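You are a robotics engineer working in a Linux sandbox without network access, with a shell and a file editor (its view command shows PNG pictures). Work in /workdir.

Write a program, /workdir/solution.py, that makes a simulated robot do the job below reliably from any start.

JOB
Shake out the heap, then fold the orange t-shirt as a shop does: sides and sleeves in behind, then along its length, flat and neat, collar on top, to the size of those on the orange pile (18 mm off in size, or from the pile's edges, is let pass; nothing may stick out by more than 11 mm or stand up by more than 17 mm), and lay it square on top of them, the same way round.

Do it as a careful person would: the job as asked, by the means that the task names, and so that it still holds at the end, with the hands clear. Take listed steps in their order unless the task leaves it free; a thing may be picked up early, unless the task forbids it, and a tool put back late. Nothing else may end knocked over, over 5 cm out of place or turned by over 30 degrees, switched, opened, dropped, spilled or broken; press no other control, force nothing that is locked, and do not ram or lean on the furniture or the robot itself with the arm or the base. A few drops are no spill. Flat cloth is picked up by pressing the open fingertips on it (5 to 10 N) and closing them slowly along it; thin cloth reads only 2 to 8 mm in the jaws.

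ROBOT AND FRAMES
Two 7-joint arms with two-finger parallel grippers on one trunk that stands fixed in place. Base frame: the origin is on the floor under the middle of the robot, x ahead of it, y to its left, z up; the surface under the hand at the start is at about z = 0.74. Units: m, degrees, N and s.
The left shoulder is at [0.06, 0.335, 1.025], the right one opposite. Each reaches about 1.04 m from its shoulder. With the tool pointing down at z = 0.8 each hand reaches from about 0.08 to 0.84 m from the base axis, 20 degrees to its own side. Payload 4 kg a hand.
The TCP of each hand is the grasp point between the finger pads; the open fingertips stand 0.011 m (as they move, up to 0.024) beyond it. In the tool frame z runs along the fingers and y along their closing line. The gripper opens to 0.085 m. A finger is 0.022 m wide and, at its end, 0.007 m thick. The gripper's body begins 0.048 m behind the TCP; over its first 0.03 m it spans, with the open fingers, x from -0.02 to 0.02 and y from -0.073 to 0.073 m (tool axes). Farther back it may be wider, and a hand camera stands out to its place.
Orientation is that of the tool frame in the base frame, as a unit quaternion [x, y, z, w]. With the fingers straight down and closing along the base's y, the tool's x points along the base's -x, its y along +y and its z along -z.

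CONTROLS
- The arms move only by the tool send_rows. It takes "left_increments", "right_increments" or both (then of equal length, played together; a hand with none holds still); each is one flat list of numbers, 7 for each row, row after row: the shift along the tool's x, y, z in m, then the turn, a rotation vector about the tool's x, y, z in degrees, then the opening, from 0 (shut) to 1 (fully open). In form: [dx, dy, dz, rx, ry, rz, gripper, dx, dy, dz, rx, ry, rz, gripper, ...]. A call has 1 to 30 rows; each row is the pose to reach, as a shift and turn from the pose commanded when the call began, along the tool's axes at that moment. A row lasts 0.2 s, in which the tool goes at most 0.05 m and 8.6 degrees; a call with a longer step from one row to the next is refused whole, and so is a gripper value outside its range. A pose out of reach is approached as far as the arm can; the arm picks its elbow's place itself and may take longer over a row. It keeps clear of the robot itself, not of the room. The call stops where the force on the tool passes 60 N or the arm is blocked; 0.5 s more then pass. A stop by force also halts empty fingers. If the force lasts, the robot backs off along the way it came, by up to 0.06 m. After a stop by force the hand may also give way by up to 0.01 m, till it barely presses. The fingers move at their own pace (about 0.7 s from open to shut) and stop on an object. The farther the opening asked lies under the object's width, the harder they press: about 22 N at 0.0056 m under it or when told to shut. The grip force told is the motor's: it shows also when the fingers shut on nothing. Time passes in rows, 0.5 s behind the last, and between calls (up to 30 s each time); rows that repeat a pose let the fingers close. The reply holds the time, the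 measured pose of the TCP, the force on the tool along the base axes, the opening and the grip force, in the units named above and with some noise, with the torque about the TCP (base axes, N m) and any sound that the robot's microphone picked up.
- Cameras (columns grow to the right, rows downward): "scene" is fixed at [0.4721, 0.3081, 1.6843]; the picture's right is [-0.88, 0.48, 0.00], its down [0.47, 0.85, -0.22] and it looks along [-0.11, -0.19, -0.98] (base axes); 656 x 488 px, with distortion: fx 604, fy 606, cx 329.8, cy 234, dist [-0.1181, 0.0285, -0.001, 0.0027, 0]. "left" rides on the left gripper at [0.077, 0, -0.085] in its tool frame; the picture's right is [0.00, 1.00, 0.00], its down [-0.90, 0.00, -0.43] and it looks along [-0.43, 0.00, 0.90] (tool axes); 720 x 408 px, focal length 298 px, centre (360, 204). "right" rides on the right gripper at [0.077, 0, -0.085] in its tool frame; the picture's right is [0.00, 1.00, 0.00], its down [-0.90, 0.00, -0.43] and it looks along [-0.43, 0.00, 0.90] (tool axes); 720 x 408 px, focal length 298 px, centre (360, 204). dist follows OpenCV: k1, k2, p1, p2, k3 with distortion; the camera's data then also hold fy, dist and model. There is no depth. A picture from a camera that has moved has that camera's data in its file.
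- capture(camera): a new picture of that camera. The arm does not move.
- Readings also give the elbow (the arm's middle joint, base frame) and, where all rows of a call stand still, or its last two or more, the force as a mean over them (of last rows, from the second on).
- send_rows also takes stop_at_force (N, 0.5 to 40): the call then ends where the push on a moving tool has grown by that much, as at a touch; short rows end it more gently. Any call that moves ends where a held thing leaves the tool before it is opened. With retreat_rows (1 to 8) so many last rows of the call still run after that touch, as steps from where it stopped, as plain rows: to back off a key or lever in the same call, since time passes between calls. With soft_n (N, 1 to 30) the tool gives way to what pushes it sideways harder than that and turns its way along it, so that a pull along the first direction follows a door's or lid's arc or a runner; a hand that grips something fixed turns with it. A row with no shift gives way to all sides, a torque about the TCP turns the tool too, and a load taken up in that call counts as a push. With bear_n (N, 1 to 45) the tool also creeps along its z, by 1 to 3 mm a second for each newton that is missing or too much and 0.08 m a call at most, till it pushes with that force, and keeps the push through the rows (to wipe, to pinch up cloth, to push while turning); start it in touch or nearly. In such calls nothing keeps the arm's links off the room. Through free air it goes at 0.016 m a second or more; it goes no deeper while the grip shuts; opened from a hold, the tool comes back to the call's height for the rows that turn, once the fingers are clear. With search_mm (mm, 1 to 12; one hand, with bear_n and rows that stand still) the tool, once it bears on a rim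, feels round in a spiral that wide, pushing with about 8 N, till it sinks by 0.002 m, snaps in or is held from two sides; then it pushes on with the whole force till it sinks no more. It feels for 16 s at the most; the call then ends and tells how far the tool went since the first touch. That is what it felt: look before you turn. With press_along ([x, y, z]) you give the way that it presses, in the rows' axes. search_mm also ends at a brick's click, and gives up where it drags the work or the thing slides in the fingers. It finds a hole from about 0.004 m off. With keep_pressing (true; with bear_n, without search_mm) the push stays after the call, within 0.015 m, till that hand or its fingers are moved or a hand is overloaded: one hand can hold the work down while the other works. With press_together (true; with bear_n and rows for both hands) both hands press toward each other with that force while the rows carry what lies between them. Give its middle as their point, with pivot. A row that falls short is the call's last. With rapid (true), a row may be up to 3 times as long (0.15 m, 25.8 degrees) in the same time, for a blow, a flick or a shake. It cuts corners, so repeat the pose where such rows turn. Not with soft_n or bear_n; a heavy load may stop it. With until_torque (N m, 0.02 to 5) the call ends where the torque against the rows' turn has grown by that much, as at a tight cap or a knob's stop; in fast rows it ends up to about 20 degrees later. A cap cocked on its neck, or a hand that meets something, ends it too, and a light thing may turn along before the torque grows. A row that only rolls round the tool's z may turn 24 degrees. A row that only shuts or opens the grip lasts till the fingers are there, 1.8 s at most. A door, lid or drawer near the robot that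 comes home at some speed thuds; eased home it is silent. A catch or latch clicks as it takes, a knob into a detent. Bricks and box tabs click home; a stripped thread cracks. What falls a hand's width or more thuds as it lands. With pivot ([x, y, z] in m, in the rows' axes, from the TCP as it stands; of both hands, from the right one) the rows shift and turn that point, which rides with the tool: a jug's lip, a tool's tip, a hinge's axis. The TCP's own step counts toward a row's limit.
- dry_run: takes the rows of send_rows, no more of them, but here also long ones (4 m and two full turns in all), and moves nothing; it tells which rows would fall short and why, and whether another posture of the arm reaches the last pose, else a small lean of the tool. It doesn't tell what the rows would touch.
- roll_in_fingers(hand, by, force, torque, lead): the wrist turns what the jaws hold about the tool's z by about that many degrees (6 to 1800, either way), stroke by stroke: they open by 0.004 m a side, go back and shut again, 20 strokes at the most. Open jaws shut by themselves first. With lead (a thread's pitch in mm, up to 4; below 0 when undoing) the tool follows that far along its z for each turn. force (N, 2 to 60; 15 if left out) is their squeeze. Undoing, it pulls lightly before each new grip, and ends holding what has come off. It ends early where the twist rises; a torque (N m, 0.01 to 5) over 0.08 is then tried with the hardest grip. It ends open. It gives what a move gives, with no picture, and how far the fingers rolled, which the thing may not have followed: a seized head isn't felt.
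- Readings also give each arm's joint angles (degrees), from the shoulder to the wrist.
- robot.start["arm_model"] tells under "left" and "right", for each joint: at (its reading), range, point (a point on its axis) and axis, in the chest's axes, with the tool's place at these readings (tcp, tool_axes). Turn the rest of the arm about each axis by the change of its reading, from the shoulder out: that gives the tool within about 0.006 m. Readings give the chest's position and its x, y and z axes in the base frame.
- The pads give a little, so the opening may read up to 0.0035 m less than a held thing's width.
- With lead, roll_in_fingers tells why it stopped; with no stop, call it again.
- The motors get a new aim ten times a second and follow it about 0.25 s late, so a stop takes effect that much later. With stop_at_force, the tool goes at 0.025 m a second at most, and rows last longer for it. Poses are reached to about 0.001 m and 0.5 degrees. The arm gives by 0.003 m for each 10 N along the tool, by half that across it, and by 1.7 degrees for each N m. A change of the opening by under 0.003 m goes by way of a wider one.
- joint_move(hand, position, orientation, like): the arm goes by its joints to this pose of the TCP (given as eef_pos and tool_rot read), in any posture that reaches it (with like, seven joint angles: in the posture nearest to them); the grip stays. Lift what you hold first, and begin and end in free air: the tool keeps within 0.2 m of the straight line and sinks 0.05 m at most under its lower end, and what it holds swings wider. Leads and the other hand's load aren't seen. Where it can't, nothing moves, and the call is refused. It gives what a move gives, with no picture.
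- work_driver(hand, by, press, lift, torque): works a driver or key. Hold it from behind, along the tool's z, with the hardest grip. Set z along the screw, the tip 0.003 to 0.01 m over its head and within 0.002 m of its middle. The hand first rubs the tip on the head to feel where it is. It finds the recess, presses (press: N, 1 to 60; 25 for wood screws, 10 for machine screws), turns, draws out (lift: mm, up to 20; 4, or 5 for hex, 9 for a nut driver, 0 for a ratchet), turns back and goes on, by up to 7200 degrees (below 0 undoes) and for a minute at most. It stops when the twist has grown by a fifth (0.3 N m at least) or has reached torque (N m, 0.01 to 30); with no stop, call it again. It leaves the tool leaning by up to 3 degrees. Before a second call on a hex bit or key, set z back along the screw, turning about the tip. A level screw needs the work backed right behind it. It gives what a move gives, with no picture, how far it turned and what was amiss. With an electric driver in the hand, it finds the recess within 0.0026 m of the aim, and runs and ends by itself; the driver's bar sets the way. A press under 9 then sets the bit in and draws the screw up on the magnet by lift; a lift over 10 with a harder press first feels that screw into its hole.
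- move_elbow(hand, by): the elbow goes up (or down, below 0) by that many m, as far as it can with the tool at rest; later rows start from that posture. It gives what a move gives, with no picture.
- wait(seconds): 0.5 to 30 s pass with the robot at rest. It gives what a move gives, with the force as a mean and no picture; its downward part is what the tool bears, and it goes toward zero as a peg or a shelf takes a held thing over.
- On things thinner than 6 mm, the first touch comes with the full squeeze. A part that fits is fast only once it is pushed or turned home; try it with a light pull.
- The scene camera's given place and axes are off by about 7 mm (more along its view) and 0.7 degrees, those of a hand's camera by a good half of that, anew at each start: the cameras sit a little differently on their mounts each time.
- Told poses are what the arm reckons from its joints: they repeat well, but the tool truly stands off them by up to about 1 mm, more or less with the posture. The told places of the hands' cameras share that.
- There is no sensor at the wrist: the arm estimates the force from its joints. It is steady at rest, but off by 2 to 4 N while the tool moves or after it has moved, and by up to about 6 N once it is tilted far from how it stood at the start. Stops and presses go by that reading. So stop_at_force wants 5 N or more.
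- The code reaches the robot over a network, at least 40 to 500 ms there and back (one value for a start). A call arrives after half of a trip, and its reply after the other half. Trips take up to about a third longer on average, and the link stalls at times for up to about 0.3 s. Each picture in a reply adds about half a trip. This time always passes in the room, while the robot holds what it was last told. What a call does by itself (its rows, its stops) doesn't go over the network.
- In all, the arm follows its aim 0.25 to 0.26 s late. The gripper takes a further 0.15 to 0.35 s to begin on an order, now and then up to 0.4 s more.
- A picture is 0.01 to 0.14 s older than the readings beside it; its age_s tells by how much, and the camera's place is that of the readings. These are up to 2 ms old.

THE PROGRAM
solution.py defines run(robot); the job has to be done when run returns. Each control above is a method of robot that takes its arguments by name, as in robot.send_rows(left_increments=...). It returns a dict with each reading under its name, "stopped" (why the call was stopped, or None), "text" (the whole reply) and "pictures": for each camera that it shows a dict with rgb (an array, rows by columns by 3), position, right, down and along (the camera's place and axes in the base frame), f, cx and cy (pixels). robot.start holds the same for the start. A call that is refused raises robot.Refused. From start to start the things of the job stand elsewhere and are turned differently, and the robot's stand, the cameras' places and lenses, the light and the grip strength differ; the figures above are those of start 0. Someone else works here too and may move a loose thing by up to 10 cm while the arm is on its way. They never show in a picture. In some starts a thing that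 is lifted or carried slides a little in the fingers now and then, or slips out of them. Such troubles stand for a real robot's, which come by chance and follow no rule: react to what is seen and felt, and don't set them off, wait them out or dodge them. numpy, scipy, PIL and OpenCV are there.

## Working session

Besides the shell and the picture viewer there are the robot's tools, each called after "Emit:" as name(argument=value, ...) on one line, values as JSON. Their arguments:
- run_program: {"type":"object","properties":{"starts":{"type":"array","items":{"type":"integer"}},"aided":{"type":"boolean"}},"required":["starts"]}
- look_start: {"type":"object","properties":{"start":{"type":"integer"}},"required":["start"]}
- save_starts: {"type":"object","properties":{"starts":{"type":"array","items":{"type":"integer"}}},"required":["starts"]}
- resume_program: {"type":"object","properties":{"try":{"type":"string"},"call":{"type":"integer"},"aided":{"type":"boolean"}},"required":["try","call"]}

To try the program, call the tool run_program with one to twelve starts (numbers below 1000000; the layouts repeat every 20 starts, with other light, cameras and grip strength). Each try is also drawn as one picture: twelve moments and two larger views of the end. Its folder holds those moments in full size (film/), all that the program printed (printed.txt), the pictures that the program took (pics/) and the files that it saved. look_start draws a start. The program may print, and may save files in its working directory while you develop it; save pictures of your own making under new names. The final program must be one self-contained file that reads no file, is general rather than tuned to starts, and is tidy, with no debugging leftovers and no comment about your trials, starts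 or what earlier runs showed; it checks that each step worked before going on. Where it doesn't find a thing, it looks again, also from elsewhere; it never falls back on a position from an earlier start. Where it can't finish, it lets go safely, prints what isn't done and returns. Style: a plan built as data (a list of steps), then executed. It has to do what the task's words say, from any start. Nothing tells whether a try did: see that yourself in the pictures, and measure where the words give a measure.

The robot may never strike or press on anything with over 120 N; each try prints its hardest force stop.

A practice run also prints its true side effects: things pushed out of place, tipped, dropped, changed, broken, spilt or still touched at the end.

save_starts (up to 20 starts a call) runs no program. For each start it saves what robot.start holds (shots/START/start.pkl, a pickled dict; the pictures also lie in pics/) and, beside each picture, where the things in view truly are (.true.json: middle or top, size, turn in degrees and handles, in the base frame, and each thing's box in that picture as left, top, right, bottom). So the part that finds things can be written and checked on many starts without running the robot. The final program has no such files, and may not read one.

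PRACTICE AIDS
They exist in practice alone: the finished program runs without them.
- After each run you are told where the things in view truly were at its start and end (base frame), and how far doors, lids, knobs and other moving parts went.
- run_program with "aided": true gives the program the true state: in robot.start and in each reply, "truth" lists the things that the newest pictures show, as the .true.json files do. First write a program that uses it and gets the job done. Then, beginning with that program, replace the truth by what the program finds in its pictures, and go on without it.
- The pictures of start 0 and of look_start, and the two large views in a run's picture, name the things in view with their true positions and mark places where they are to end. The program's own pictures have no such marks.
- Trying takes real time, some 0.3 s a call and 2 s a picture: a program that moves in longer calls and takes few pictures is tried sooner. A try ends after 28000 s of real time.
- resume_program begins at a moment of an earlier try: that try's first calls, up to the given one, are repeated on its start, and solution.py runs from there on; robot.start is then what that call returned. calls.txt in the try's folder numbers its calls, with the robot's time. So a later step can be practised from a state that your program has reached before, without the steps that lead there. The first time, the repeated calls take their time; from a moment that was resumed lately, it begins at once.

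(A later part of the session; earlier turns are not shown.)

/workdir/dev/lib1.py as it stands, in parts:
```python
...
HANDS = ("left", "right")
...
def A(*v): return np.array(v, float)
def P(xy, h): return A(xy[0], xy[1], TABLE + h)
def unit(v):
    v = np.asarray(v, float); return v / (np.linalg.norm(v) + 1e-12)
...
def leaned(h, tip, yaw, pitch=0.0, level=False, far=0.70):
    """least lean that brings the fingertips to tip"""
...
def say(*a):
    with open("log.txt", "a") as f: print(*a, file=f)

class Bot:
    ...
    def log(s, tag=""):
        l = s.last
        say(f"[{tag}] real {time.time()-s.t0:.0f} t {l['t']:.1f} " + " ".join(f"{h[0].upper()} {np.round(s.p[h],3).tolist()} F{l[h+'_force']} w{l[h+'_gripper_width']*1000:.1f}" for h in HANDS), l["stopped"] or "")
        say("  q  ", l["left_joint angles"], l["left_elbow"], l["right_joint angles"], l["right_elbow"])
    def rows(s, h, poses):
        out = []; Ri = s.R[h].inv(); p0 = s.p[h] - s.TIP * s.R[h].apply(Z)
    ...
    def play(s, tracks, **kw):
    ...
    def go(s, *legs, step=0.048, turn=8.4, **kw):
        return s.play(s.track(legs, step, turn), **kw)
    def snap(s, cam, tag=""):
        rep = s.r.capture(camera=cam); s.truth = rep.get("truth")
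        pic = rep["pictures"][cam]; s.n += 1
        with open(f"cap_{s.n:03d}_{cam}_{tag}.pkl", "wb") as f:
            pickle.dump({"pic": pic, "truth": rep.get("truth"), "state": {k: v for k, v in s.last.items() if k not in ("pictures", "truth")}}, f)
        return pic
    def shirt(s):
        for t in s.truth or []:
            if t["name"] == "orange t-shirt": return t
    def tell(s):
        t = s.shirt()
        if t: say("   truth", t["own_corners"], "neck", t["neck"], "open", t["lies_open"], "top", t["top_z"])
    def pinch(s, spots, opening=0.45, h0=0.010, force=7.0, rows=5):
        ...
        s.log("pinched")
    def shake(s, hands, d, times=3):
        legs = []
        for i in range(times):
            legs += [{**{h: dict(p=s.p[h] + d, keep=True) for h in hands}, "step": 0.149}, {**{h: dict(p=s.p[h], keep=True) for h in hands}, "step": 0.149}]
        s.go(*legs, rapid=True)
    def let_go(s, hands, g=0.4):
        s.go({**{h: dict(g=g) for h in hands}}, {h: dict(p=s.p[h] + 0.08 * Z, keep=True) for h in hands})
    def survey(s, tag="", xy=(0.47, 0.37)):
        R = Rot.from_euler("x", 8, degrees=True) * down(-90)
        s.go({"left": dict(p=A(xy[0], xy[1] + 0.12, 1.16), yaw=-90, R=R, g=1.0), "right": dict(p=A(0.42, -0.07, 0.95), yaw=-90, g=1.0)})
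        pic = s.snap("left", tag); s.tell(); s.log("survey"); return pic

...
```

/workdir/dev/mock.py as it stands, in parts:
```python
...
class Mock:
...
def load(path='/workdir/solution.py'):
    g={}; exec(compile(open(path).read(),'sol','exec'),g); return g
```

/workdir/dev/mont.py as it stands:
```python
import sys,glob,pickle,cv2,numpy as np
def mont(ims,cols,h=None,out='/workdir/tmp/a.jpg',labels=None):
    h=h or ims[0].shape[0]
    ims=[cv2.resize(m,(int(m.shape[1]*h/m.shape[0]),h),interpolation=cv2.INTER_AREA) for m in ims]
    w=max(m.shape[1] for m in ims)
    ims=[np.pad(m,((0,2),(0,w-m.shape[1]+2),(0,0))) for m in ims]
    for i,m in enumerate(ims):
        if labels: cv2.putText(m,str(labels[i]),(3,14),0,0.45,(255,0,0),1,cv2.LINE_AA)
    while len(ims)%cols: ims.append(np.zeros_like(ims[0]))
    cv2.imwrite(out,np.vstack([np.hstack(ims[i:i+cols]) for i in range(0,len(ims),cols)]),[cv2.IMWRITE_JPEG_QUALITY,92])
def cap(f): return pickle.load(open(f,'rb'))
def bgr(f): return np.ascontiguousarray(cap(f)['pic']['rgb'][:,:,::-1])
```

View /workdir/tmp/a.jpg

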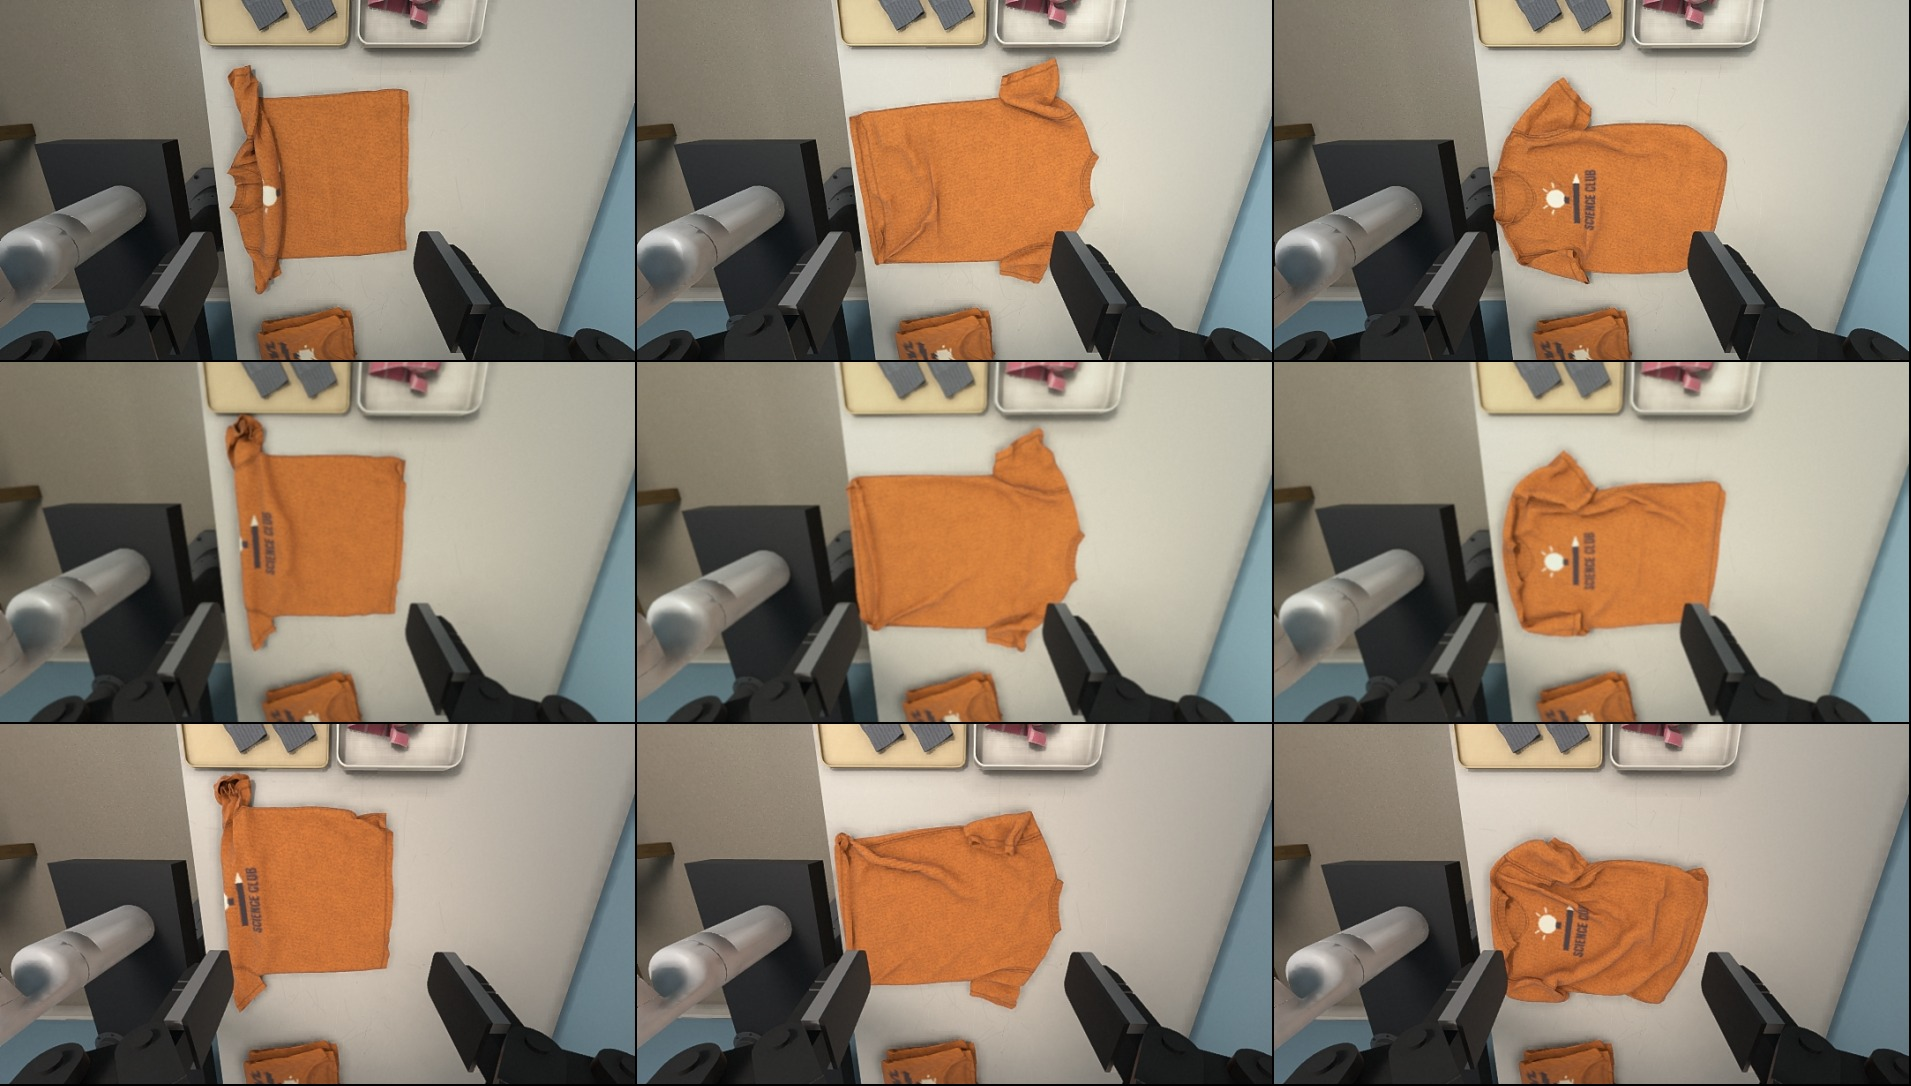

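```bash
cd /workdir; python3 - <<'E'
import pickle,numpy as np
for n in range(20):
    s=pickle.load(open(f'shots/{n}/start.pkl','rb'))
    p=s['pictures']
    print(n,s['left_joint angles'],s['right_joint angles'],np.round(s['left_eef_pos'],2),np.round(s['right_eef_pos'],2),[ (k,p[k]['rgb'].shape[:2],round(p[k]['f']),'dist' in p[k]) for k in ('left',)])
print({k:v for k,v in p['left'].items() if k!='rgb'})
print({k:v for k,v in p['scene'].items() if k!='rgb'})
E
cat runs/009_start0/calls.txt | cut -c1-110; cat runs/009_start13/calls.txt | cut -c1-110 | sed -n 18,28p
```

```text
0 [1.3, 14.2, 35.9, 80.5, -8.3, 87.9, -146.0] [49.3, 20.9, 3.7, 72.1, -1.2, 87.0, 134.2] [0.43 0.51 1.11] [0.38 0.01 1.09] [('left', (408, 720), 298, False)]
1 [-2.1, 10.7, 32.2, 82.8, -5.7, 88.1, -146.0] [54.3, 29.5, 3.2, 77.9, -1.7, 72.6, 129.0] [0.41 0.51 1.12] [0.37 0.07 0.99] [('left', (408, 720), 298, False)]
2 [-13.9, 4.2, 20.7, 106.2, -1.8, 69.8, -144.9] [49.6, 24.3, 0.4, 74.4, -0.2, 81.3, 130.8] [0.34 0.51 1.03] [0.37 0.04 1.05] [('left', (408, 720), 298, False)]
3 [-7.0, 28.1, 39.2, 77.0, -17.5, 80.9, -134.4] [48.7, 21.2, 2.9, 77.7, -1.1, 81.1, 134.2] [0.48 0.58 1.03] [0.38 0.01 1.06] [('left', (408, 720), 298, False)]
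4 [-19.8, 2.3, 14.4, 106.4, -0.6, 71.4, -145.7] [50.4, 25.9, 0.5, 77.9, -0.2, 76.2, 130.2] [0.33 0.5  1.04] [0.37 0.05 1.02] [('left', (408, 720), 298, False)]
5 [-113.6, -14.4, -71.0, 105.0, -13.9, 80.1, -134.4] [49.3, 22.9, 1.4, 73.2, -0.5, 84.0, 132.1] [0.32 0.44 1.07] [0.38 0.03 1.07] [('left', (408, 720), 298, False)]
6 [-5.3, 29.2, 39.1, 76.0, -18.2, 81.1, -136.4] [49.4, 25.2, 0.3, 79.6, -0.1, 75.2, 130.9] [0.5  0.57 1.03] [0.37 0.04 1.02] [('left', (408, 720), 298, False)]
7 [-12.9, 24.2, 31.7, 73.1, -12.4, 86.1, -136.9] [48.6, 24.1, -0.2, 78.4, 0.1, 77.4, 131.3] [0.46 0.58 1.07] [0.37 0.03 1.03] [('left', (408, 720), 298, False)]
8 [-6.7, 18.4, 33.7, 85.3, -10.2, 79.6, -139.1] [47.4, 21.8, 0.0, 75.5, 0.0, 82.7, 132.6] [0.43 0.55 1.06] [0.38 0.02 1.07] [('left', (408, 720), 298, False)]
9 [-10.2, 26.1, 34.8, 75.5, -14.7, 82.8, -136.0] [46.3, 37.6, -0.3, 56.4, 0.2, 86.0, 133.5] [0.47 0.58 1.05] [0.45 0.08 1.03] [('left', (408, 720), 298, False)]
10 [-30.9, 20.5, 13.8, 83.9, -4.9, 76.1, -135.0] [53.2, 25.5, 4.4, 71.8, -1.9, 82.9, 131.0] [0.41 0.62 1.03] [0.37 0.05 1.06] [('left', (408, 720), 298, False)]
11 [-5.6, 22.8, 33.0, 86.7, -12.7, 74.3, -139.9] [53.9, 28.8, 2.4, 74.8, -1.2, 76.4, 128.5] [0.46 0.54 1.02] [0.37 0.07 1.01] [('left', (408, 720), 298, False)]
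12 [-8.9, 6.9, 27.9, 102.9, -3.4, 71.0, -142.3] [46.8, 36.5, 2.6, 50.5, -1.6, 93.0, 135.3] [0.35 0.52 1.03] [0.45 0.07 1.07] [('left', (408, 720), 298, False)]
13 [8.5, 9.6, 38.0, 87.5, -5.9, 84.9, -150.4] [47.6, 36.8, 3.8, 57.2, -2.3, 86.1, 135.6] [0.41 0.47 1.1 ] [0.45 0.08 1.03] [('left', (408, 720), 298, False)]
14 [-3.3, 31.7, 33.4, 71.8, -17.0, 81.3, -144.7] [47.3, 19.3, 2.6, 71.7, -0.9, 89.0, 135.1] [0.54 0.52 1.02] [ 0.38 -0.    1.11] [('left', (408, 720), 298, False)]
15 [-5.4, 12.5, 28.9, 81.9, -6.0, 87.1, -146.0] [45.0, 21.5, -1.7, 83.3, 0.6, 75.2, 133.3] [0.42 0.52 1.11] [0.38 0.   1.03] [('left', (408, 720), 298, False)]
16 [-6.1, 28.9, 36.8, 73.6, -16.9, 82.8, -138.4] [46.6, 23.3, -1.2, 82.8, 0.5, 73.9, 132.1] [0.5  0.56 1.04] [0.38 0.02 1.01] [('left', (408, 720), 298, False)]
17 [-33.8, 18.8, 6.9, 87.8, -2.3, 73.5, -139.0] [46.7, 21.2, 0.3, 79.6, -0.1, 79.1, 133.6] [0.4  0.6  1.02] [0.38 0.01 1.05] [('left', (408, 720), 298, False)]
18 [-27.4, -0.6, 1.6, 97.1, 0.0, 83.5, -151.0] [52.2, 26.1, 1.6, 65.6, -0.8, 88.3, 129.3] [0.33 0.48 1.1 ] [0.37 0.06 1.08] [('left', (408, 720), 298, False)]
19 [23.2, 13.3, 55.6, 83.2, -11.0, 89.0, -148.1] [46.9, 38.0, -0.1, 54.2, 0.0, 87.8, 133.1] [0.43 0.46 1.12] [0.45 0.09 1.04] [('left', (408, 720), 298, False)]
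{'position': array([0.3525, 0.458 , 1.2015]), 'right': array([-9.0e-04,  1.0e+00,  1.6e-03]), 'down': array([9.018e-01, 2.000e-04, 4.322e-01]), 'along': array([ 0.4322,  0.0018, -0.9018]), 'f': 298.3, 'cx': 360.0, 'cy': 204.0, 'age_s': 0.03}
{'position': array([0.1882, 0.1867, 1.6341]), 'right': array([ 0.6405, -0.7679,  0.    ]), 'down': array([-0.7293, -0.6083, -0.3133]), 'along': array([ 0.2406,  0.2007, -0.9496]), 'f': 603.0, 'cx': 329.8, 'cy': 234.0, 'fy': 605.0, 'dist': array([-0.1181,  0.0285, -0.001 ,  0.0027,  0.    ]), 'model': 'radial', 'age_s': 0.032}
1 2.9 s send_rows
2 6.2 s send_rows
3 8.9 s send_rows
4 12.6 s send_rows
5 15.0 s send_rows
6 19.1 s send_rows
7 19.4 s capture
8 22.1 s send_rows
9 24.9 s send_rows
10 27.7 s send_rows
11 27.9 s capture
12 29.9 s send_rows
13 34.8 s send_rows
14 36.5 s send_rows
15 38.8 s send_rows
16 39.1 s capture
17 42.3 s send_rows
18 45.2 s send_rows
19 49.4 s send_rows
20 49.6 s capture
21 52.8 s send_rows
22 58.6 s send_rows
23 60.5 s send_rows
24 62.9 s send_rows
25 63.1 s capture
26 67.1 s send_rows
27 69.8 s send_rows
28 73.2 s send_rows
29 73.4 s capture
30 76.6 s send_rows
31 82.2 s send_rows
32 84.1 s send_rows
33 86.4 s send_rows
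34 86.7 s capture
18 60.9 s send_rows
19 64.7 s send_rows
20 65.1 s capture
21 68.5 s send_rows
22 74.4 s send_rows
23 77.3 s send_rows
24 80.7 s send_rows
25 81.1 s capture
26 84.7 s send_rows
27 87.7 s send_rows
28 92.0 s send_rows
```

```bash
cd /workdir; cat > dev/vis.py <<'E'
import numpy as np, cv2
def project(pic, pts):
    d = pts - np.array(pic["position"]); z = d @ np.array(pic["along"]); z = np.where(z > 0.02, z, np.nan)
    x = d @ np.array(pic["right"]) / z; y = d @ np.array(pic["down"]) / z
    if pic.get("dist") is not None:
        k1, k2, p1, p2, k3 = pic["dist"]; r = x * x + y * y; r = np.where(r < 1.2, r, np.nan); k = 1 + r * (k1 + r * (k2 + r * k3))
        x, y = x * k + 2 * p1 * x * y + p2 * (r + 2 * x * x), y * k + p1 * (r + 2 * y * y) + 2 * p2 * x * y
    return np.stack([pic["cx"] + pic["f"] * x, pic["cy"] + pic.get("fy", pic["f"]) * y], -1)
def ortho(pic, x0=0.18, x1=0.90, y0=0.02, y1=0.70, z=0.744, res=0.001):
    """rows: x from far to near, columns: y from left to right"""
    X, Y = np.meshgrid(np.arange(x1, x0, -res), np.arange(y1, y0, -res), indexing="ij")
    uv = np.nan_to_num(project(pic, np.stack([X, Y, np.full_like(X, z)], -1)), nan=-9).astype(np.float32) - 0.5
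    return cv2.remap(np.ascontiguousarray(pic["rgb"][:, :, ::-1]), uv[..., 0], uv[..., 1], cv2.INTER_CUBIC)
def grid(im, x1=0.90, y1=0.70, res=0.001, step=0.1):
    for x in np.arange(np.floor(x1 / step) * step, -1, -step):
        r = int(round((x1 - x) / res))
        if r < im.shape[0]: im[r, ::4] = (255, 0, 0); cv2.putText(im, f"{x:.2f}", (0, r - 2), 0, 0.4, (255, 0, 0), 1)
    for y in np.arange(np.floor(y1 / step) * step, -1, -step):
        c = int(round((y1 - y) / res))
        if c < im.shape[1]: im[::4, c] = (255, 0, 0); cv2.putText(im, f"{y:.2f}", (c + 2, im.shape[0] - 3), 0, 0.4, (255, 0, 0), 1)
    return im
def marks(im, truth, x1=0.90, y1=0.70, res=0.001):
    for t in truth or []:
        if t["name"] == "orange t-shirt":
            for p in t["own_corners"] + [t["neck"]]: cv2.circle(im, (int((y1 - p[1]) / res), int((x1 - p[0]) / res)), 3, (0, 255, 0), -1)
    return im
E
python3 -c "
import sys; sys.path.insert(0,'dev')
from mont import *; from vis import *
ims=[]
for f in ['runs/009_start0/cap_005_left_b.pkl','runs/009_start13/cap_005_left_b.pkl']:
    c=cap(f); ims.append(marks(grid(ortho(c['pic'])),c['truth']))
print([t for t in c['truth'] if 'orange' in t['name']])
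mont(ims,2,720)
"
```

```text
[{'name': 'orange t-shirt', 'centre': [0.508, 0.358, 0.744], 'corners': [[0.266, 0.519, 0.749], [0.272, 0.193, 0.755], [0.635, 0.121, 0.743], [0.628, 0.612, 0.744]], 'top_z': 0.772, 'own_corners': [[0.284, 0.198, 0.758], [0.273, 0.511, 0.752], [0.635, 0.602, 0.747], [0.621, 0.132, 0.748]], 'lies_open': 0.93, 'neck': [0.729, 0.359, 0.742]}, {'name': 'folded orange t-shirt', 'centre': [0.463, -0.072, 0.771], 'size': [0.215, 0.244, 0.021], 'yaw': -73.0, 'tilt': 0, 'foot_top_z': [0.761, 0.781]}, {'name': 'folded orange t-shirt', 'centre': [0.473, -0.059, 0.75], 'size': [0.215, 0.244, 0.021], 'yaw': -76.0, 'tilt': 0, 'foot_top_z': [0.738, 0.762]}]
```

View /workdir/tmp/a.jpg

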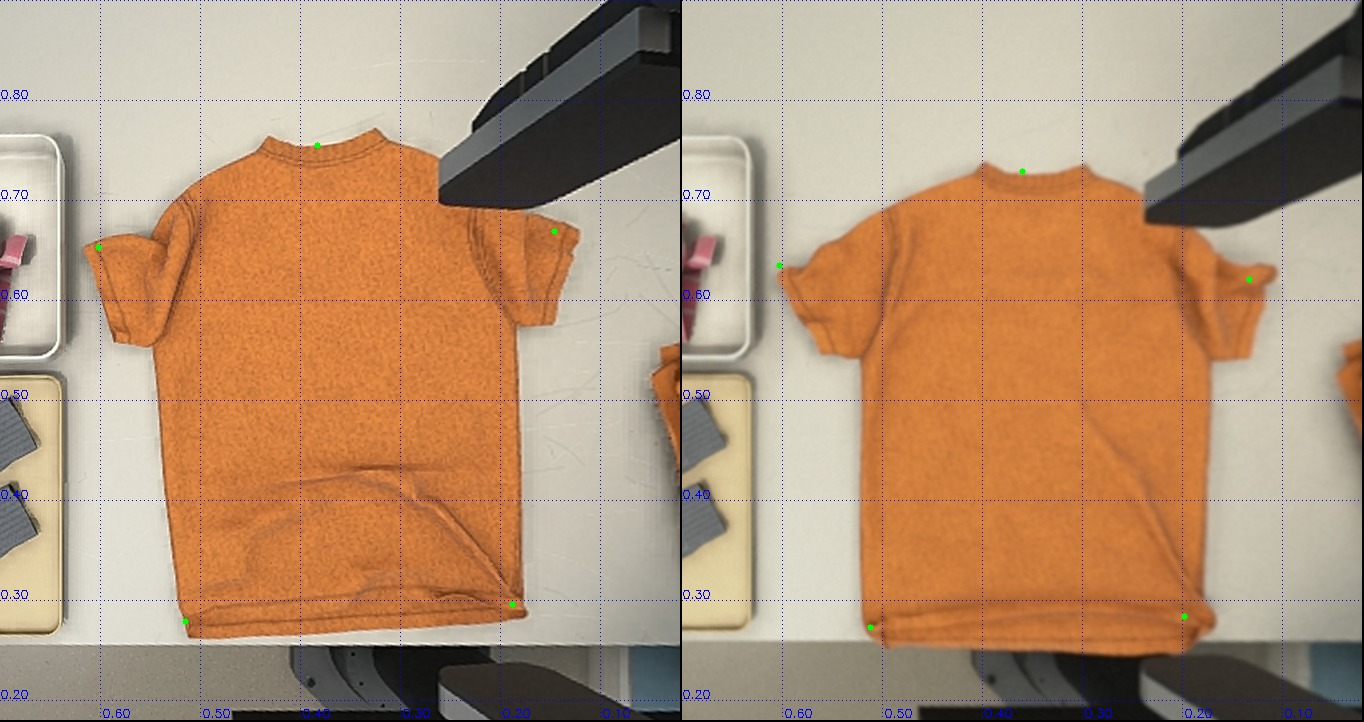

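```bash
cd /workdir; cat dev/mk.sh; cp dev/lib1.py dev/lib2.py; python3 - <<'E'
s=open('/workdir/dev/lib2.py').read()
s=s.replace('''    def shake(s''','''    def nip(s, spots, opening=0.45, force=7.0, rows=4, h0=0.012, anchor=True):
        """spots: hand -> (xy of the inner finger's face, outward direction, yaw near)"""
        half = opening * 0.0425; R = {}; yaw = {}; out = {}; c = {}
        for h, (xy, o, near) in spots.items():
            out[h] = A(*unit(o), 0); yaw[h] = (np.degrees(np.arctan2(o[1], o[0])) - 90 - near + 90) % 180 + near - 90
            c[h] = A(*xy) + half * out[h][:2]; R[h] = leaned(h, P(c[h], 0), yaw[h], level=True)
        s.go({h: dict(p=P(c[h], 0.06), R=R[h], yaw=yaw[h], g=opening) for h in spots}, {h: dict(p=P(c[h], h0), keep=True) for h in spots})
        tr = {h: [(s.p[h], s.R[h], opening)] * 4 + [(s.p[h] - anchor * half * min(1, k / rows) * out[h], s.R[h], opening * max(0, 1 - k / rows)) for k in range(1, rows + 3)] for h in spots}
        s.play(tr, bear_n=force)
        s.log("nipped")
    def arc(s, ends, rise, n=10, **kw):
        p0 = {h: s.p[h].copy() for h in ends}
        legs = [{h: dict(p=p0[h] + (e - p0[h]) * (0.5 * t + 0.25 * (1 - np.cos(np.pi * t))) + rise * np.sin(np.pi * t) * Z, level=True) for h, e in ends.items()} for t in np.arange(1, n + 1) / n]
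        s.go(*legs, **kw)
    def shake(s''')
s=s.replace('''        say("  q  ", l["left_joint angles"], l["left_elbow"], l["right_joint angles"], l["right_elbow"])
''','''        if tag in ("BAD", "survey"): say("  q  ", l["left_joint angles"], l["right_joint angles"])
''')
open('/workdir/dev/lib2.py','w').write(s)
E
cat > dev/e7.py <<'E'
def main(b):
    o = A(0.273, 0.343); u = unit(A(0.755, 0.378) - o); v = A(-u[1], u[0])
    def W(a, c): return o + a * u + c * v
    def UV(p): return (A(*p) - o) @ u, (A(*p) - o) @ v
    b.go({"right": dict(p=A(0.42, -0.07, 0.95))})
    for side, sleeve, hem in ((1, (0.615, 0.603), (0.285, 0.517)), (-1, (0.635, 0.131), (0.303, 0.177))):
        for q, gap in ((sleeve, 0.036), (hem, 0.03)):
            a, c = UV(q); c = abs(c) - gap
            b.nip({"left": (W(a, side * c), side * v, -180)})
            b.arc({"left": P(W(a, side * (0.222 - c)), 0.016)}, 0.75 * (c - 0.11) + 0.005)
            b.log("over")
            b.go({"left": dict(g=0.3)}, {"left": dict(p=b.p["left"] + A(*(-side * v * 0.012), 0.01), keep=True)}, {"left": dict(p=b.p["left"] + A(*(-side * v * 0.02), 0.07), keep=True)})
            if q is sleeve and side == 1: b.snap("scene")
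        b.survey("s", xy=(0.52, 0.37))
E
sh dev/mk.sh lib2.py e7.py; cat > dev/t7.py <<'E'
import sys,os,pickle; sys.path.insert(0,'/workdir/dev'); os.chdir('/workdir/tmp')
from mock import *
c=pickle.load(open(sys.argv[1],'rb')); st=c['state']
m=Mock(0,c['truth'],q={h:np.array(st[h+'_joint angles']) for h in('left','right')}); m.start['pictures']['left']=c['pic']
g=load(); g['main'](g['Bot'](m)); print('t',m.t)
E
python3 dev/t7.py /workdir/runs/009_start0/cap_005_left_b.pkl
```

```text
#!/bin/bash
cd /workdir/dev; cat "$@" > /workdir/solution.py; python3 -m py_compile /workdir/solution.py && echo ok; date
ok
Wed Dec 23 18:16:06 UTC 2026
t 45.50000000000001
```

Emit:
resume_program(try="runs/009_start0", call=24, aided=true)

```text
start 0: the program ran to its end; ended at 117 s after 22 calls; force stops 0; side effects: none; picture: runs/010_start0/film.png
truly, at the start (base frame, m): orange t-shirt middle [0.486, 0.308, 0.776], its own corners (two of the hem, then the upper outer ends) [[0.559, 0.304, 0.743], [0.474, 0.287, 0.76], [0.47, 0.409, 0.741], [0.54, 0.231, 0.741]], the middle of its top edge [0.393, 0.356, 0.742], 17% lying open; folded orange t-shirt middle [0.448, -0.059, 0.771], turned -80.0 degrees; folded orange t-shirt middle [0.459, -0.047, 0.75], turned -82.0 degrees
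truly, at the end (base frame, m): orange t-shirt middle [0.533, 0.364, 0.748], its own corners (two of the hem, then the upper outer ends) [[0.287, 0.241, 0.744], [0.321, 0.407, 0.753], [0.654, 0.367, 0.755], [0.646, 0.348, 0.772]], the middle of its top edge [0.755, 0.382, 0.742], 61% lying open; folded orange t-shirt middle [0.448, -0.059, 0.771], turned -80.0 degrees; folded orange t-shirt middle [0.459, -0.047, 0.75], turned -82.0 degrees
```

```bash
cd /workdir; cat > dev/show.py <<'E'
import sys; sys.path.insert(0,'/workdir/dev')
from mont import *; from vis import *
import argparse
ap=argparse.ArgumentParser(); ap.add_argument('f',nargs='+'); ap.add_argument('-c',type=int,default=3); ap.add_argument('-H',type=int,default=500); ap.add_argument('-b',default='0.22,0.84,0.06,0.66'); ap.add_argument('-z',type=float,default=0.745); ap.add_argument('--raw',action='store_true')
a=ap.parse_args(); x0,x1,y0,y1=map(float,a.b.split(',')); ims=[]; res=(x1-x0)/a.H
for f in a.f:
    c=cap(f)
    ims.append(bgr(f) if a.raw else marks(grid(ortho(c['pic'],x0,x1,y0,y1,a.z,res),x1,y1,res),c['truth'],x1,y1,res))
mont(ims,min(a.c,len(ims)),a.H,labels=[f.split('/')[-2][3:]+' '+f.split('/')[-1][4:-4] for f in a.f])
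E
cut -c1-200 runs/010_start0/log.txt | grep -v '  q '; python3 dev/show.py runs/010_start0/cap*left* -H 620
```

```text
[nipped] real 15 t 70.4 L [0.619, 0.566, 0.745] F[-0.3, -1.6, 7.9] w4.3 R [0.42, -0.07, 0.95] F[0.3, 1.2, 0.2] w84.8 
[over] real 27 t 73.1 L [0.63, 0.392, 0.756] F[-0.1, 0.4, 2.8] w4.0 R [0.42, -0.07, 0.95] F[0.4, 0.9, 0.1] w84.8 
[nipped] real 51 t 81.5 L [0.287, 0.489, 0.744] F[-1.0, 0.7, 8.5] w2.0 R [0.42, -0.07, 0.95] F[0.5, 1.3, -0.5] w84.8 
[over] real 66 t 85.0 L [0.292, 0.424, 0.756] F[-0.4, -1.4, 0.1] w2.0 R [0.42, -0.07, 0.95] F[0.5, 0.8, 0.2] w84.8 
   truth [[0.291, 0.19, 0.75], [0.321, 0.407, 0.753], [0.653, 0.365, 0.755], [0.668, 0.145, 0.741]] neck [0.755, 0.382, 0.742] open 0.75 top 0.783
[survey] real 75 t 90.1 L [0.52, 0.49, 1.16] F[-0.5, -1.4, -0.8] w85.1 R [0.42, -0.07, 0.95] F[-0.6, 0.7, -0.1] w84.8 
[nipped] real 91 t 96.6 L [0.631, 0.164, 0.745] F[-0.4, -2.9, 5.4] w2.9 R [0.42, -0.07, 0.95] F[-0.2, 0.3, 0.0] w84.8 
[over] real 102 t 99.3 L [0.619, 0.348, 0.756] F[-0.5, -0.3, 1.3] w2.9 R [0.42, -0.07, 0.95] F[-0.8, 0.4, 0.0] w84.8 
[nipped] real 123 t 108.5 L [0.299, 0.207, 0.743] F[0.8, -3.4, 7.0] w0.0 R [0.42, -0.07, 0.95] F[-1.0, 0.3, 0.3] w84.8 
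[over] real 132 t 111.5 L [0.297, 0.26, 0.756] F[-0.4, -2.1, 1.9] w0.0 R [0.42, -0.07, 0.95] F[-0.9, 0.8, 0.8] w84.8 
   truth [[0.287, 0.241, 0.744], [0.321, 0.407, 0.753], [0.654, 0.367, 0.755], [0.646, 0.348, 0.772]] neck [0.755, 0.382, 0.742] open 0.61 top 0.783
[survey] real 141 t 116.8 L [0.52, 0.49, 1.16] F[-0.6, -1.6, 0.7] w85.1 R [0.42, -0.07, 0.95] F[-0.2, 0.9, -0.8] w84.8 
```

View /workdir/tmp/a.jpg

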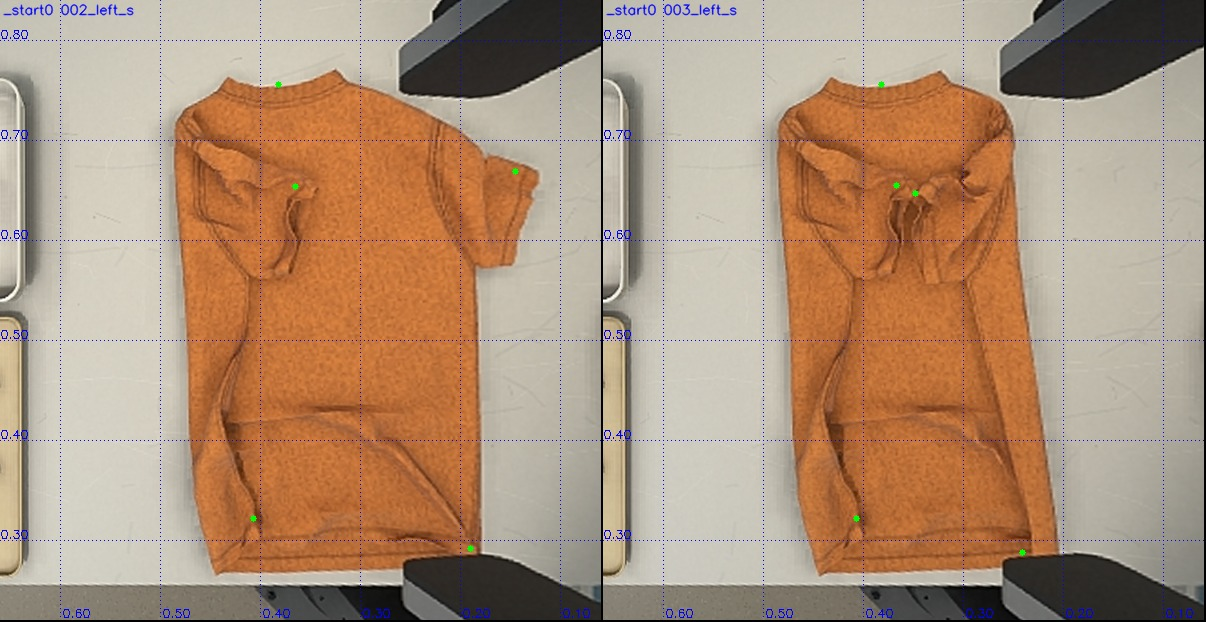

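```bash
cd /workdir; python3 - <<'E'
s=open('/workdir/dev/lib2.py').read()
a=s.index('    def arc('); b=s.index('    def shake(')
s=s[:a]+'''    def arc(s, ends, rise, n=10, tilt=0.0, **kw):
        p0 = {h: s.p[h].copy() for h in ends}; legs = []
        for t in np.arange(1, n + 1) / n:
            leg = {}
            for h, e in ends.items():
                p = p0[h] + (e - p0[h]) * (0.5 * t + 0.25 * (1 - np.cos(np.pi * t))) + rise * np.sin(np.pi * t) * Z
                R = Rot.from_rotvec(np.radians(tilt * t) * np.cross(Z, unit((e - p0[h]) * [1, 1, 0]))) * leaned(h, p, s.yaw[h], level=True)
                leg[h] = dict(p=p, R=R)
            legs.append(leg)
        s.go(*legs, **kw)
'''+s[b:]
open('/workdir/dev/lib2.py','w').write(s)
E
cat > dev/e8.py <<'E'
def main(b):
    o = A(0.273, 0.343); u = unit(A(0.755, 0.378) - o); v = A(-u[1], u[0])
    def W(a, c): return o + a * u + c * v
    def UV(p): return (A(*p) - o) @ u, (A(*p) - o) @ v
    for side, sleeve, hem in ((1, (0.615, 0.603), (0.29, 0.517)), (-1, (0.635, 0.131), (0.308, 0.177))):
        for q, gap in ((hem, 0.03), (sleeve, 0.036)):
            a, c = UV(q); c = abs(c) - gap
            b.nip({"left": (W(a, side * c), side * v, -180)})
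            b.arc({"left": P(W(a, side * (0.212 - c)), 0.016)}, 0.75 * (c - 0.11) + 0.005, tilt=35)
            b.go({"left": dict(g=0.3)}, {"left": dict(p=b.p["left"] + A(*(-side * v * 0.025), 0.006), keep=True)}, {"left": dict(p=b.p["left"] + A(*(-side * v * 0.04), 0.07), keep=True)})
            if q is hem: b.snap("left")
    b.survey("s", xy=(0.52, 0.37))
    b.nip({"left": (W(0.03, 0.08), -u, -90), "right": (W(0.035, -0.08), -u, -90)})
    b.arc({"left": P(W(0.455, 0.08), 0.025), "right": P(W(0.455, -0.08), 0.025)}, 0.17, n=14); b.log("over")
    b.go({h: dict(g=0.3) for h in HANDS}, {h: dict(p=b.p[h] + A(*(u * 0.025), 0.006), keep=True) for h in HANDS}, {h: dict(p=b.p[h] + A(*(u * 0.03), 0.08), keep=True) for h in HANDS})
    b.survey("l", xy=(0.62, 0.37))
E
sh dev/mk.sh lib2.py e8.py; python3 dev/t7.py /workdir/runs/009_start0/cap_005_left_b.pkl
```

```text
ok
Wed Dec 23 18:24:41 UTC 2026Traceback (most recent call last):
  File "/workdir/dev/t7.py", line 5, in <module>
    g=load(); g['main'](g['Bot'](m)); print('t',m.t)
              ~~~~~~~~~^^^^^^^^^^^^^
  File "sol", line 175, in main
  File "sol", line 141, in arc
  File "sol", line 35, in leaned
RuntimeError: out of reach right [0.66486784 0.29122986 0.868892  ]
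```

```bash
cd /workdir; python3 - <<'E'
s=open('/workdir/dev/lib2.py').read()
s=s.replace("* leaned(h, p, s.yaw[h], level=True)\n                leg[h]","* leaned(h, p, s.yaw[h])\n                leg[h]")
s=s.replace("""R[h] = leaned(h, P(c[h], 0), yaw[h], level=True)
        s.go({h: dict(p=P(c[h], 0.06)""","""R[h] = leaned(h, P(c[h], 0), yaw[h], level=True)
        if ready: s.go(*ready)
        s.go({h: dict(p=P(c[h], 0.06)""").replace("anchor=True):","anchor=True, ready=None):")
open('/workdir/dev/lib2.py','w').write(s)
E
cat > dev/e9.py <<'E'
def pair(c, h, w, th=0.0, yaws=(-45, -135), **kw):
    d = A(-np.sin(np.radians(th)), np.cos(np.radians(th))) * w / 2
    return {"left": dict(p=P(A(*c) + d, h), yaw=yaws[0], **kw), "right": dict(p=P(A(*c) - d, h), yaw=yaws[1], **kw)}
def main(b):
    xe = 0.255
    hem = [A(0.674, 0.22), A(0.642, 0.562)]; d = unit(hem[1] - hem[0]); n = A(d[1], -d[0])
    oL, oR = unit(n + d), unit(n - d)
    b.nip({"left": (hem[1] - 0.026 * oL, oL, -90), "right": (hem[0] - 0.026 * oR, oR, -90)})
    w = np.linalg.norm(b.p["left"] - b.p["right"]); say("w", w)
    b.go({h: dict(p=b.p[h] + A(-0.04, 0, 0.12)) for h in HANDS}, pair((0.55, 0.33), 0.36, w, 0, (-70, -135)), pair((0.54, 0.30), 0.36, w, 45, (-60, -110)), pair((0.53, 0.30), 0.30, w, 95, (-45, -90)), pair((0.52, 0.21), 0.08, w, 100, (-45, -90)), pair((0.52, 0.17), 0.012, w, 100, (-45, -90)))
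    b.log("turned"); pl, pr = b.p["left"][:2].copy(), b.p["right"][:2].copy()
    b.let_go(HANDS)
    b.survey("t"); t = b.shirt()
    hem = np.array(t["own_corners"])[:2, :2] if not hasattr(b.r, "quiet") else np.array([pl, pr]); hem = hem[np.argsort(hem[:, 0])]
    d = unit(hem[1] - hem[0]); n = A(d[1], -d[0]); oL, oR = unit(n + d), unit(n - d)
    b.nip({"left": (hem[1] - 0.026 * oL, oL, -120), "right": (hem[0] - 0.026 * oR, oR, -180)})
    b.go({h: dict(p=b.p[h] + A(0, 0, 0.12)) for h in HANDS}, pair((0.55, 0.27), 0.3, w, -45, (-90, -170)), pair((0.55, 0.35), 0.56, w)); b.log("up")
    b.shake(HANDS, A(0, 0, -0.06), 2)
    x0 = xe - 0.02; x1 = xe + 0.02 + 0.475
    b.go(pair((0.40, 0.35), 0.53, w), pair((x0, 0.35), 0.52, w), {"n": 3}); b.log("survey"); b.snap("scene"); b.tell()
    b.go(pair((x0 + 0.04, 0.35), 0.48, w), pair((x0 + 0.25, 0.35), 0.27, w), pair((x1 - 0.09, 0.35), 0.06, w), pair((x1, 0.35), 0.012, w)); b.log("survey")
    b.let_go(HANDS)
    b.survey("b", xy=(0.56, 0.37))
E
sh dev/mk.sh lib2.py e9.py; rm -f tmp/log.txt; python3 dev/t7.py /workdir/runs/009_start0/cap_003_left_a.pkl; grep -A1 survey tmp/log.txt | cut -c1-150
```

```text
ok
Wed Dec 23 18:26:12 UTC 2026
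call 3 ['main:172', 'go:105', 'play:64'] {'left j2': (17, 3.654), 'left j7': (24, -168.097)}
call 4 ['main:174', 'let_go:152', 'go:105'] {'left j7': (0, -168.097)}
call 10 ['main:182', 'go:105', 'play:64'] {'left j2': (10, -16.42)}
call 11 ['main:183', 'go:105', 'play:64'] {'left j2': (4, 2.019)}
t 38.3
[survey] real 0 t 15.3 L [0.47, 0.49, 1.16] F[0, 0, 0] w85.0 R [0.42, -0.07, 0.95] F[0, 0, 0] w85.0 
  q   [-11.5, 16.0, 6.4, 63.3, 5.9, 98.4, -71.4] [56.0, 23.4, 29.1, 93.6, -12.2, 66.1, 66.1]
--
[survey] real 1 t 30.2 L [0.235, 0.503, 1.26] F[0, 0, 0] w4.0 R [0.235, 0.197, 1.26] F[0, 0, 0] w4.0 
  q   [-18.9, -16.4, 14.1, 76.9, 6.8, 105.1, -99.5] [91.3, 23.4, 44.0, 40.8, -23.3, 99.0, -16.0]
--
[survey] real 1 t 34.5 L [0.75, 0.503, 0.752] F[0, 0, 0] w4.0 R [0.75, 0.197, 0.752] F[0, 0, 0] w4.0 
  q   [-11.4, 69.1, 10.1, 38.0, -10.1, 70.4, -117.0] [46.6, 74.1, 32.8, 40.6, -43.8, 40.5, 26.4]
--
[survey] real 1 t 38.3 L [0.56, 0.49, 1.16] F[0, 0, 0] w85.0 R [0.42, -0.07, 0.95] F[0, 0, 0] w85.0 
  q   [-10.6, 30.6, 5.9, 40.6, 4.9, 106.7, -72.9] [58.6, 23.9, 33.1, 93.7, -14.0, 66.5, 67.8]
```

```bash
cd /workdir; sed -i 's/95, (-45, -90))/95, (-75, -90))/; s/100, (-45, -90))/100, (-75, -90))/g' dev/e9.py; sh dev/mk.sh lib2.py e9.py; rm -f tmp/log.txt; python3 dev/t7.py /workdir/runs/009_start0/cap_003_left_a.pkl
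```

```text
ok
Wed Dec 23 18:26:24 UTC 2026
call 3 ['main:172', 'go:105', 'play:64'] {'left j2': (17, 3.705)}
call 10 ['main:182', 'go:105', 'play:64'] {'left j2': (10, -16.696)}
call 11 ['main:183', 'go:105', 'play:64'] {'left j2': (4, 1.963)}
t 38.3
```

Emit:
resume_program(try="runs/009_start0", call=15, aided=true)

```text
start 0: the program ran to its end; ended at 86 s after 16 calls; force stops 0; side effects: none; picture: runs/011_start0/film.png
truly, at the start (base frame, m): orange t-shirt middle [0.486, 0.308, 0.776], its own corners (two of the hem, then the upper outer ends) [[0.559, 0.304, 0.743], [0.474, 0.287, 0.76], [0.47, 0.409, 0.741], [0.54, 0.231, 0.741]], the middle of its top edge [0.393, 0.356, 0.742], 17% lying open; folded orange t-shirt middle [0.448, -0.059, 0.771], turned -80.0 degrees; folded orange t-shirt middle [0.459, -0.047, 0.75], turned -82.0 degrees
truly, at the end (base frame, m): orange t-shirt middle [0.554, 0.363, 0.745], its own corners (two of the hem, then the upper outer ends) [[0.746, 0.51, 0.768], [0.765, 0.198, 0.747], [0.394, 0.2, 0.756], [0.449, 0.603, 0.745]], the middle of its top edge [0.34, 0.39, 0.742], 85% lying open; folded orange t-shirt middle [0.448, -0.059, 0.771], turned -80.0 degrees; folded orange t-shirt middle [0.459, -0.047, 0.75], turned -82.0 degrees; shirt tub middle [0.689, -0.362, 0.775], turned -1.0 degrees
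```

```bash
cd /workdir; cut -c1-200 runs/011_start0/log.txt | grep -v '  q '; python3 dev/show.py runs/009_start0/cap_003* runs/011_start0/cap*left* -H 560 -b 0.2,0.86,0.06,0.66
```

```text
[nipped] real 13 t 44.4 L [0.625, 0.543, 0.745] F[0.0, 0.7, 6.3] w2.9 R [0.661, 0.238, 0.748] F[1.3, -1.8, 7.6] w2.3 
w 0.30702470761635087
[turned] real 39 t 50.1 L [0.369, 0.143, 0.752] F[0.9, -1.1, 1.2] w2.9 R [0.671, 0.197, 0.752] F[-0.6, 0.0, 5.3] w2.3 
   truth [[0.668, 0.2, 0.766], [0.366, 0.133, 0.755], [0.437, 0.487, 0.764], [0.566, 0.088, 0.75]] neck [0.402, 0.316, 0.742] open 0.46 top 0.786
[survey] real 55 t 56.0 L [0.47, 0.49, 1.16] F[0.6, -1.8, 0.2] w85.1 R [0.42, -0.07, 0.95] F[0.0, -0.1, -0.2] w85.1 
[nipped] real 79 t 64.6 L [0.652, 0.21, 0.747] F[1.7, -2.0, 6.0] w4.0 R [0.382, 0.165, 0.745] F[-0.7, 1.8, 7.6] w4.9 
[up] real 102 t 68.5 L [0.55, 0.504, 1.3] F[0.9, -2.0, -0.6] w3.2 R [0.55, 0.196, 1.3] F[1.1, 1.2, -1.5] w4.0 
[survey] real 127 t 74.4 L [0.235, 0.504, 1.26] F[-0.4, -0.8, 0.8] w3.2 R [0.235, 0.196, 1.26] F[-0.3, 0.9, -0.4] w4.0 
   truth [[0.23, 0.502, 1.274], [0.239, 0.199, 1.252], [0.207, 0.176, 0.895], [0.214, 0.527, 0.929]] neck [0.258, 0.383, 0.836] open 0.13 top 1.282
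[survey] real 156 t 79.1 L [0.75, 0.504, 0.752] F[-0.6, -0.6, 2.5] w3.2 R [0.75, 0.196, 0.752] F[-2.0, 0.1, 5.3] w4.0 
   truth [[0.746, 0.51, 0.768], [0.765, 0.198, 0.747], [0.394, 0.2, 0.756], [0.449, 0.603, 0.745]] neck [0.34, 0.39, 0.742] open 0.85 top 0.768
[survey] real 174 t 85.6 L [0.56, 0.49, 1.16] F[-0.6, -0.6, 0.9] w84.8 R [0.42, -0.07, 0.95] F[0.9, 0.7, 0.7] w85.1 
```

View /workdir/tmp/a.jpg

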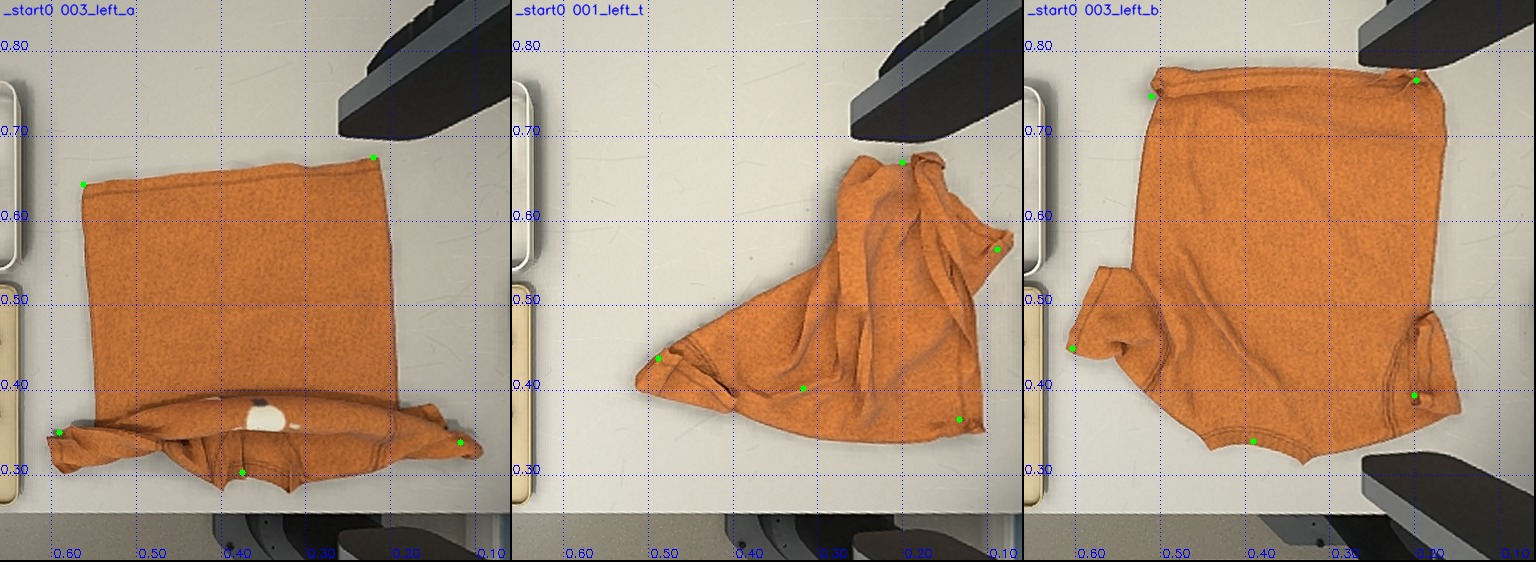

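```bash
cd /workdir; tail -4 runs/011_start0/calls.txt; cat >> dev/lib2.py <<'E'
def pair(c, h, w, th=0.0, yaws=(-45, -135), **kw):
    d = A(-np.sin(np.radians(th)), np.cos(np.radians(th))) * w / 2
    return {"left": dict(p=P(A(*c) + d, h), yaw=yaws[0], **kw), "right": dict(p=P(A(*c) - d, h), yaw=yaws[1], **kw)}
def unnip(b, outs, opening=0.45, beyond=0.012, lift=0.003):
    half = opening * 0.0425; o = {h: A(*unit(v), 0) for h, v in outs.items()}
    tr = {h: [(b.p[h] + half * k / 4 * o[h], b.R[h], opening * k / 4) for k in range(1, 5)] for h in o}
    for h in o: tr[h] += [(tr[h][-1][0] + beyond * o[h] + lift * Z, b.R[h], opening)] * 2 + [(tr[h][-1][0] + beyond * o[h] + z * Z, b.R[h], opening) for z in (0.04, 0.08)]
    b.play(tr)
E
cat > dev/e10.py <<'E'
def main(b):
    xe = 0.255
    hem = [A(0.778, 0.172), A(0.779, 0.515)]; d = unit(hem[1] - hem[0]); n = A(d[1], -d[0])
    oL, oR = unit(n + d), unit(n - d)
    b.nip({"left": (hem[1] - 0.034 * oL, oL, -90), "right": (hem[0] - 0.034 * oR, oR, -90)})
    b.snap("left", "nip"); b.snap("right", "nip")
    w = np.linalg.norm(b.p["left"] - b.p["right"]) + 0.005; say("w", w)
    b.go({h: dict(p=b.p[h] + A(-0.04, 0, 0.12)) for h in HANDS}, pair((0.55, 0.35), 0.56, w)); b.log("up")
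    b.shake(HANDS, A(0, 0, -0.06), 2); b.snap("left", "hang"); b.snap("right", "hang")
    x0 = xe - 0.03; x1 = xe + 0.02 + 0.475
    b.go(pair((0.40, 0.35), 0.53, w), pair((x0, 0.35), 0.50, w), {"n": 5}); b.tell()
    b.go(pair((x0 + 0.04, 0.35), 0.44, w), pair((x0 + 0.25, 0.35), 0.23, w), pair((x1 - 0.10, 0.35), 0.04, w), pair((x1, 0.35), 0.007, w)); b.log("laid")
    b.snap("left", "laid"); b.snap("right", "laid")
    unnip(b, {"left": oL, "right": oR}); b.snap("left", "off"); b.snap("right", "off")
    b.survey("b", xy=(0.56, 0.37))
E
sh dev/mk.sh lib2.py e10.py; rm -f tmp/log.txt; python3 dev/t7.py /workdir/runs/011_start0/cap_003_left_b.pkl
```

```text
28 79.1 s send_rows
29 82.3 s send_rows
30 85.6 s send_rows
31 85.8 s capture
ok
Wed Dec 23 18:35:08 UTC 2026
call 5 ['main:181', 'go:105', 'play:64'] {'left j2': (12, -17.837)}
call 6 ['main:182', 'go:105', 'play:64'] {'left j2': (4, 3.255)}
call 7 ['main:184', 'unnip:170', 'play:64'] {'left j4': (7, 0.616)}
t 23.0
```

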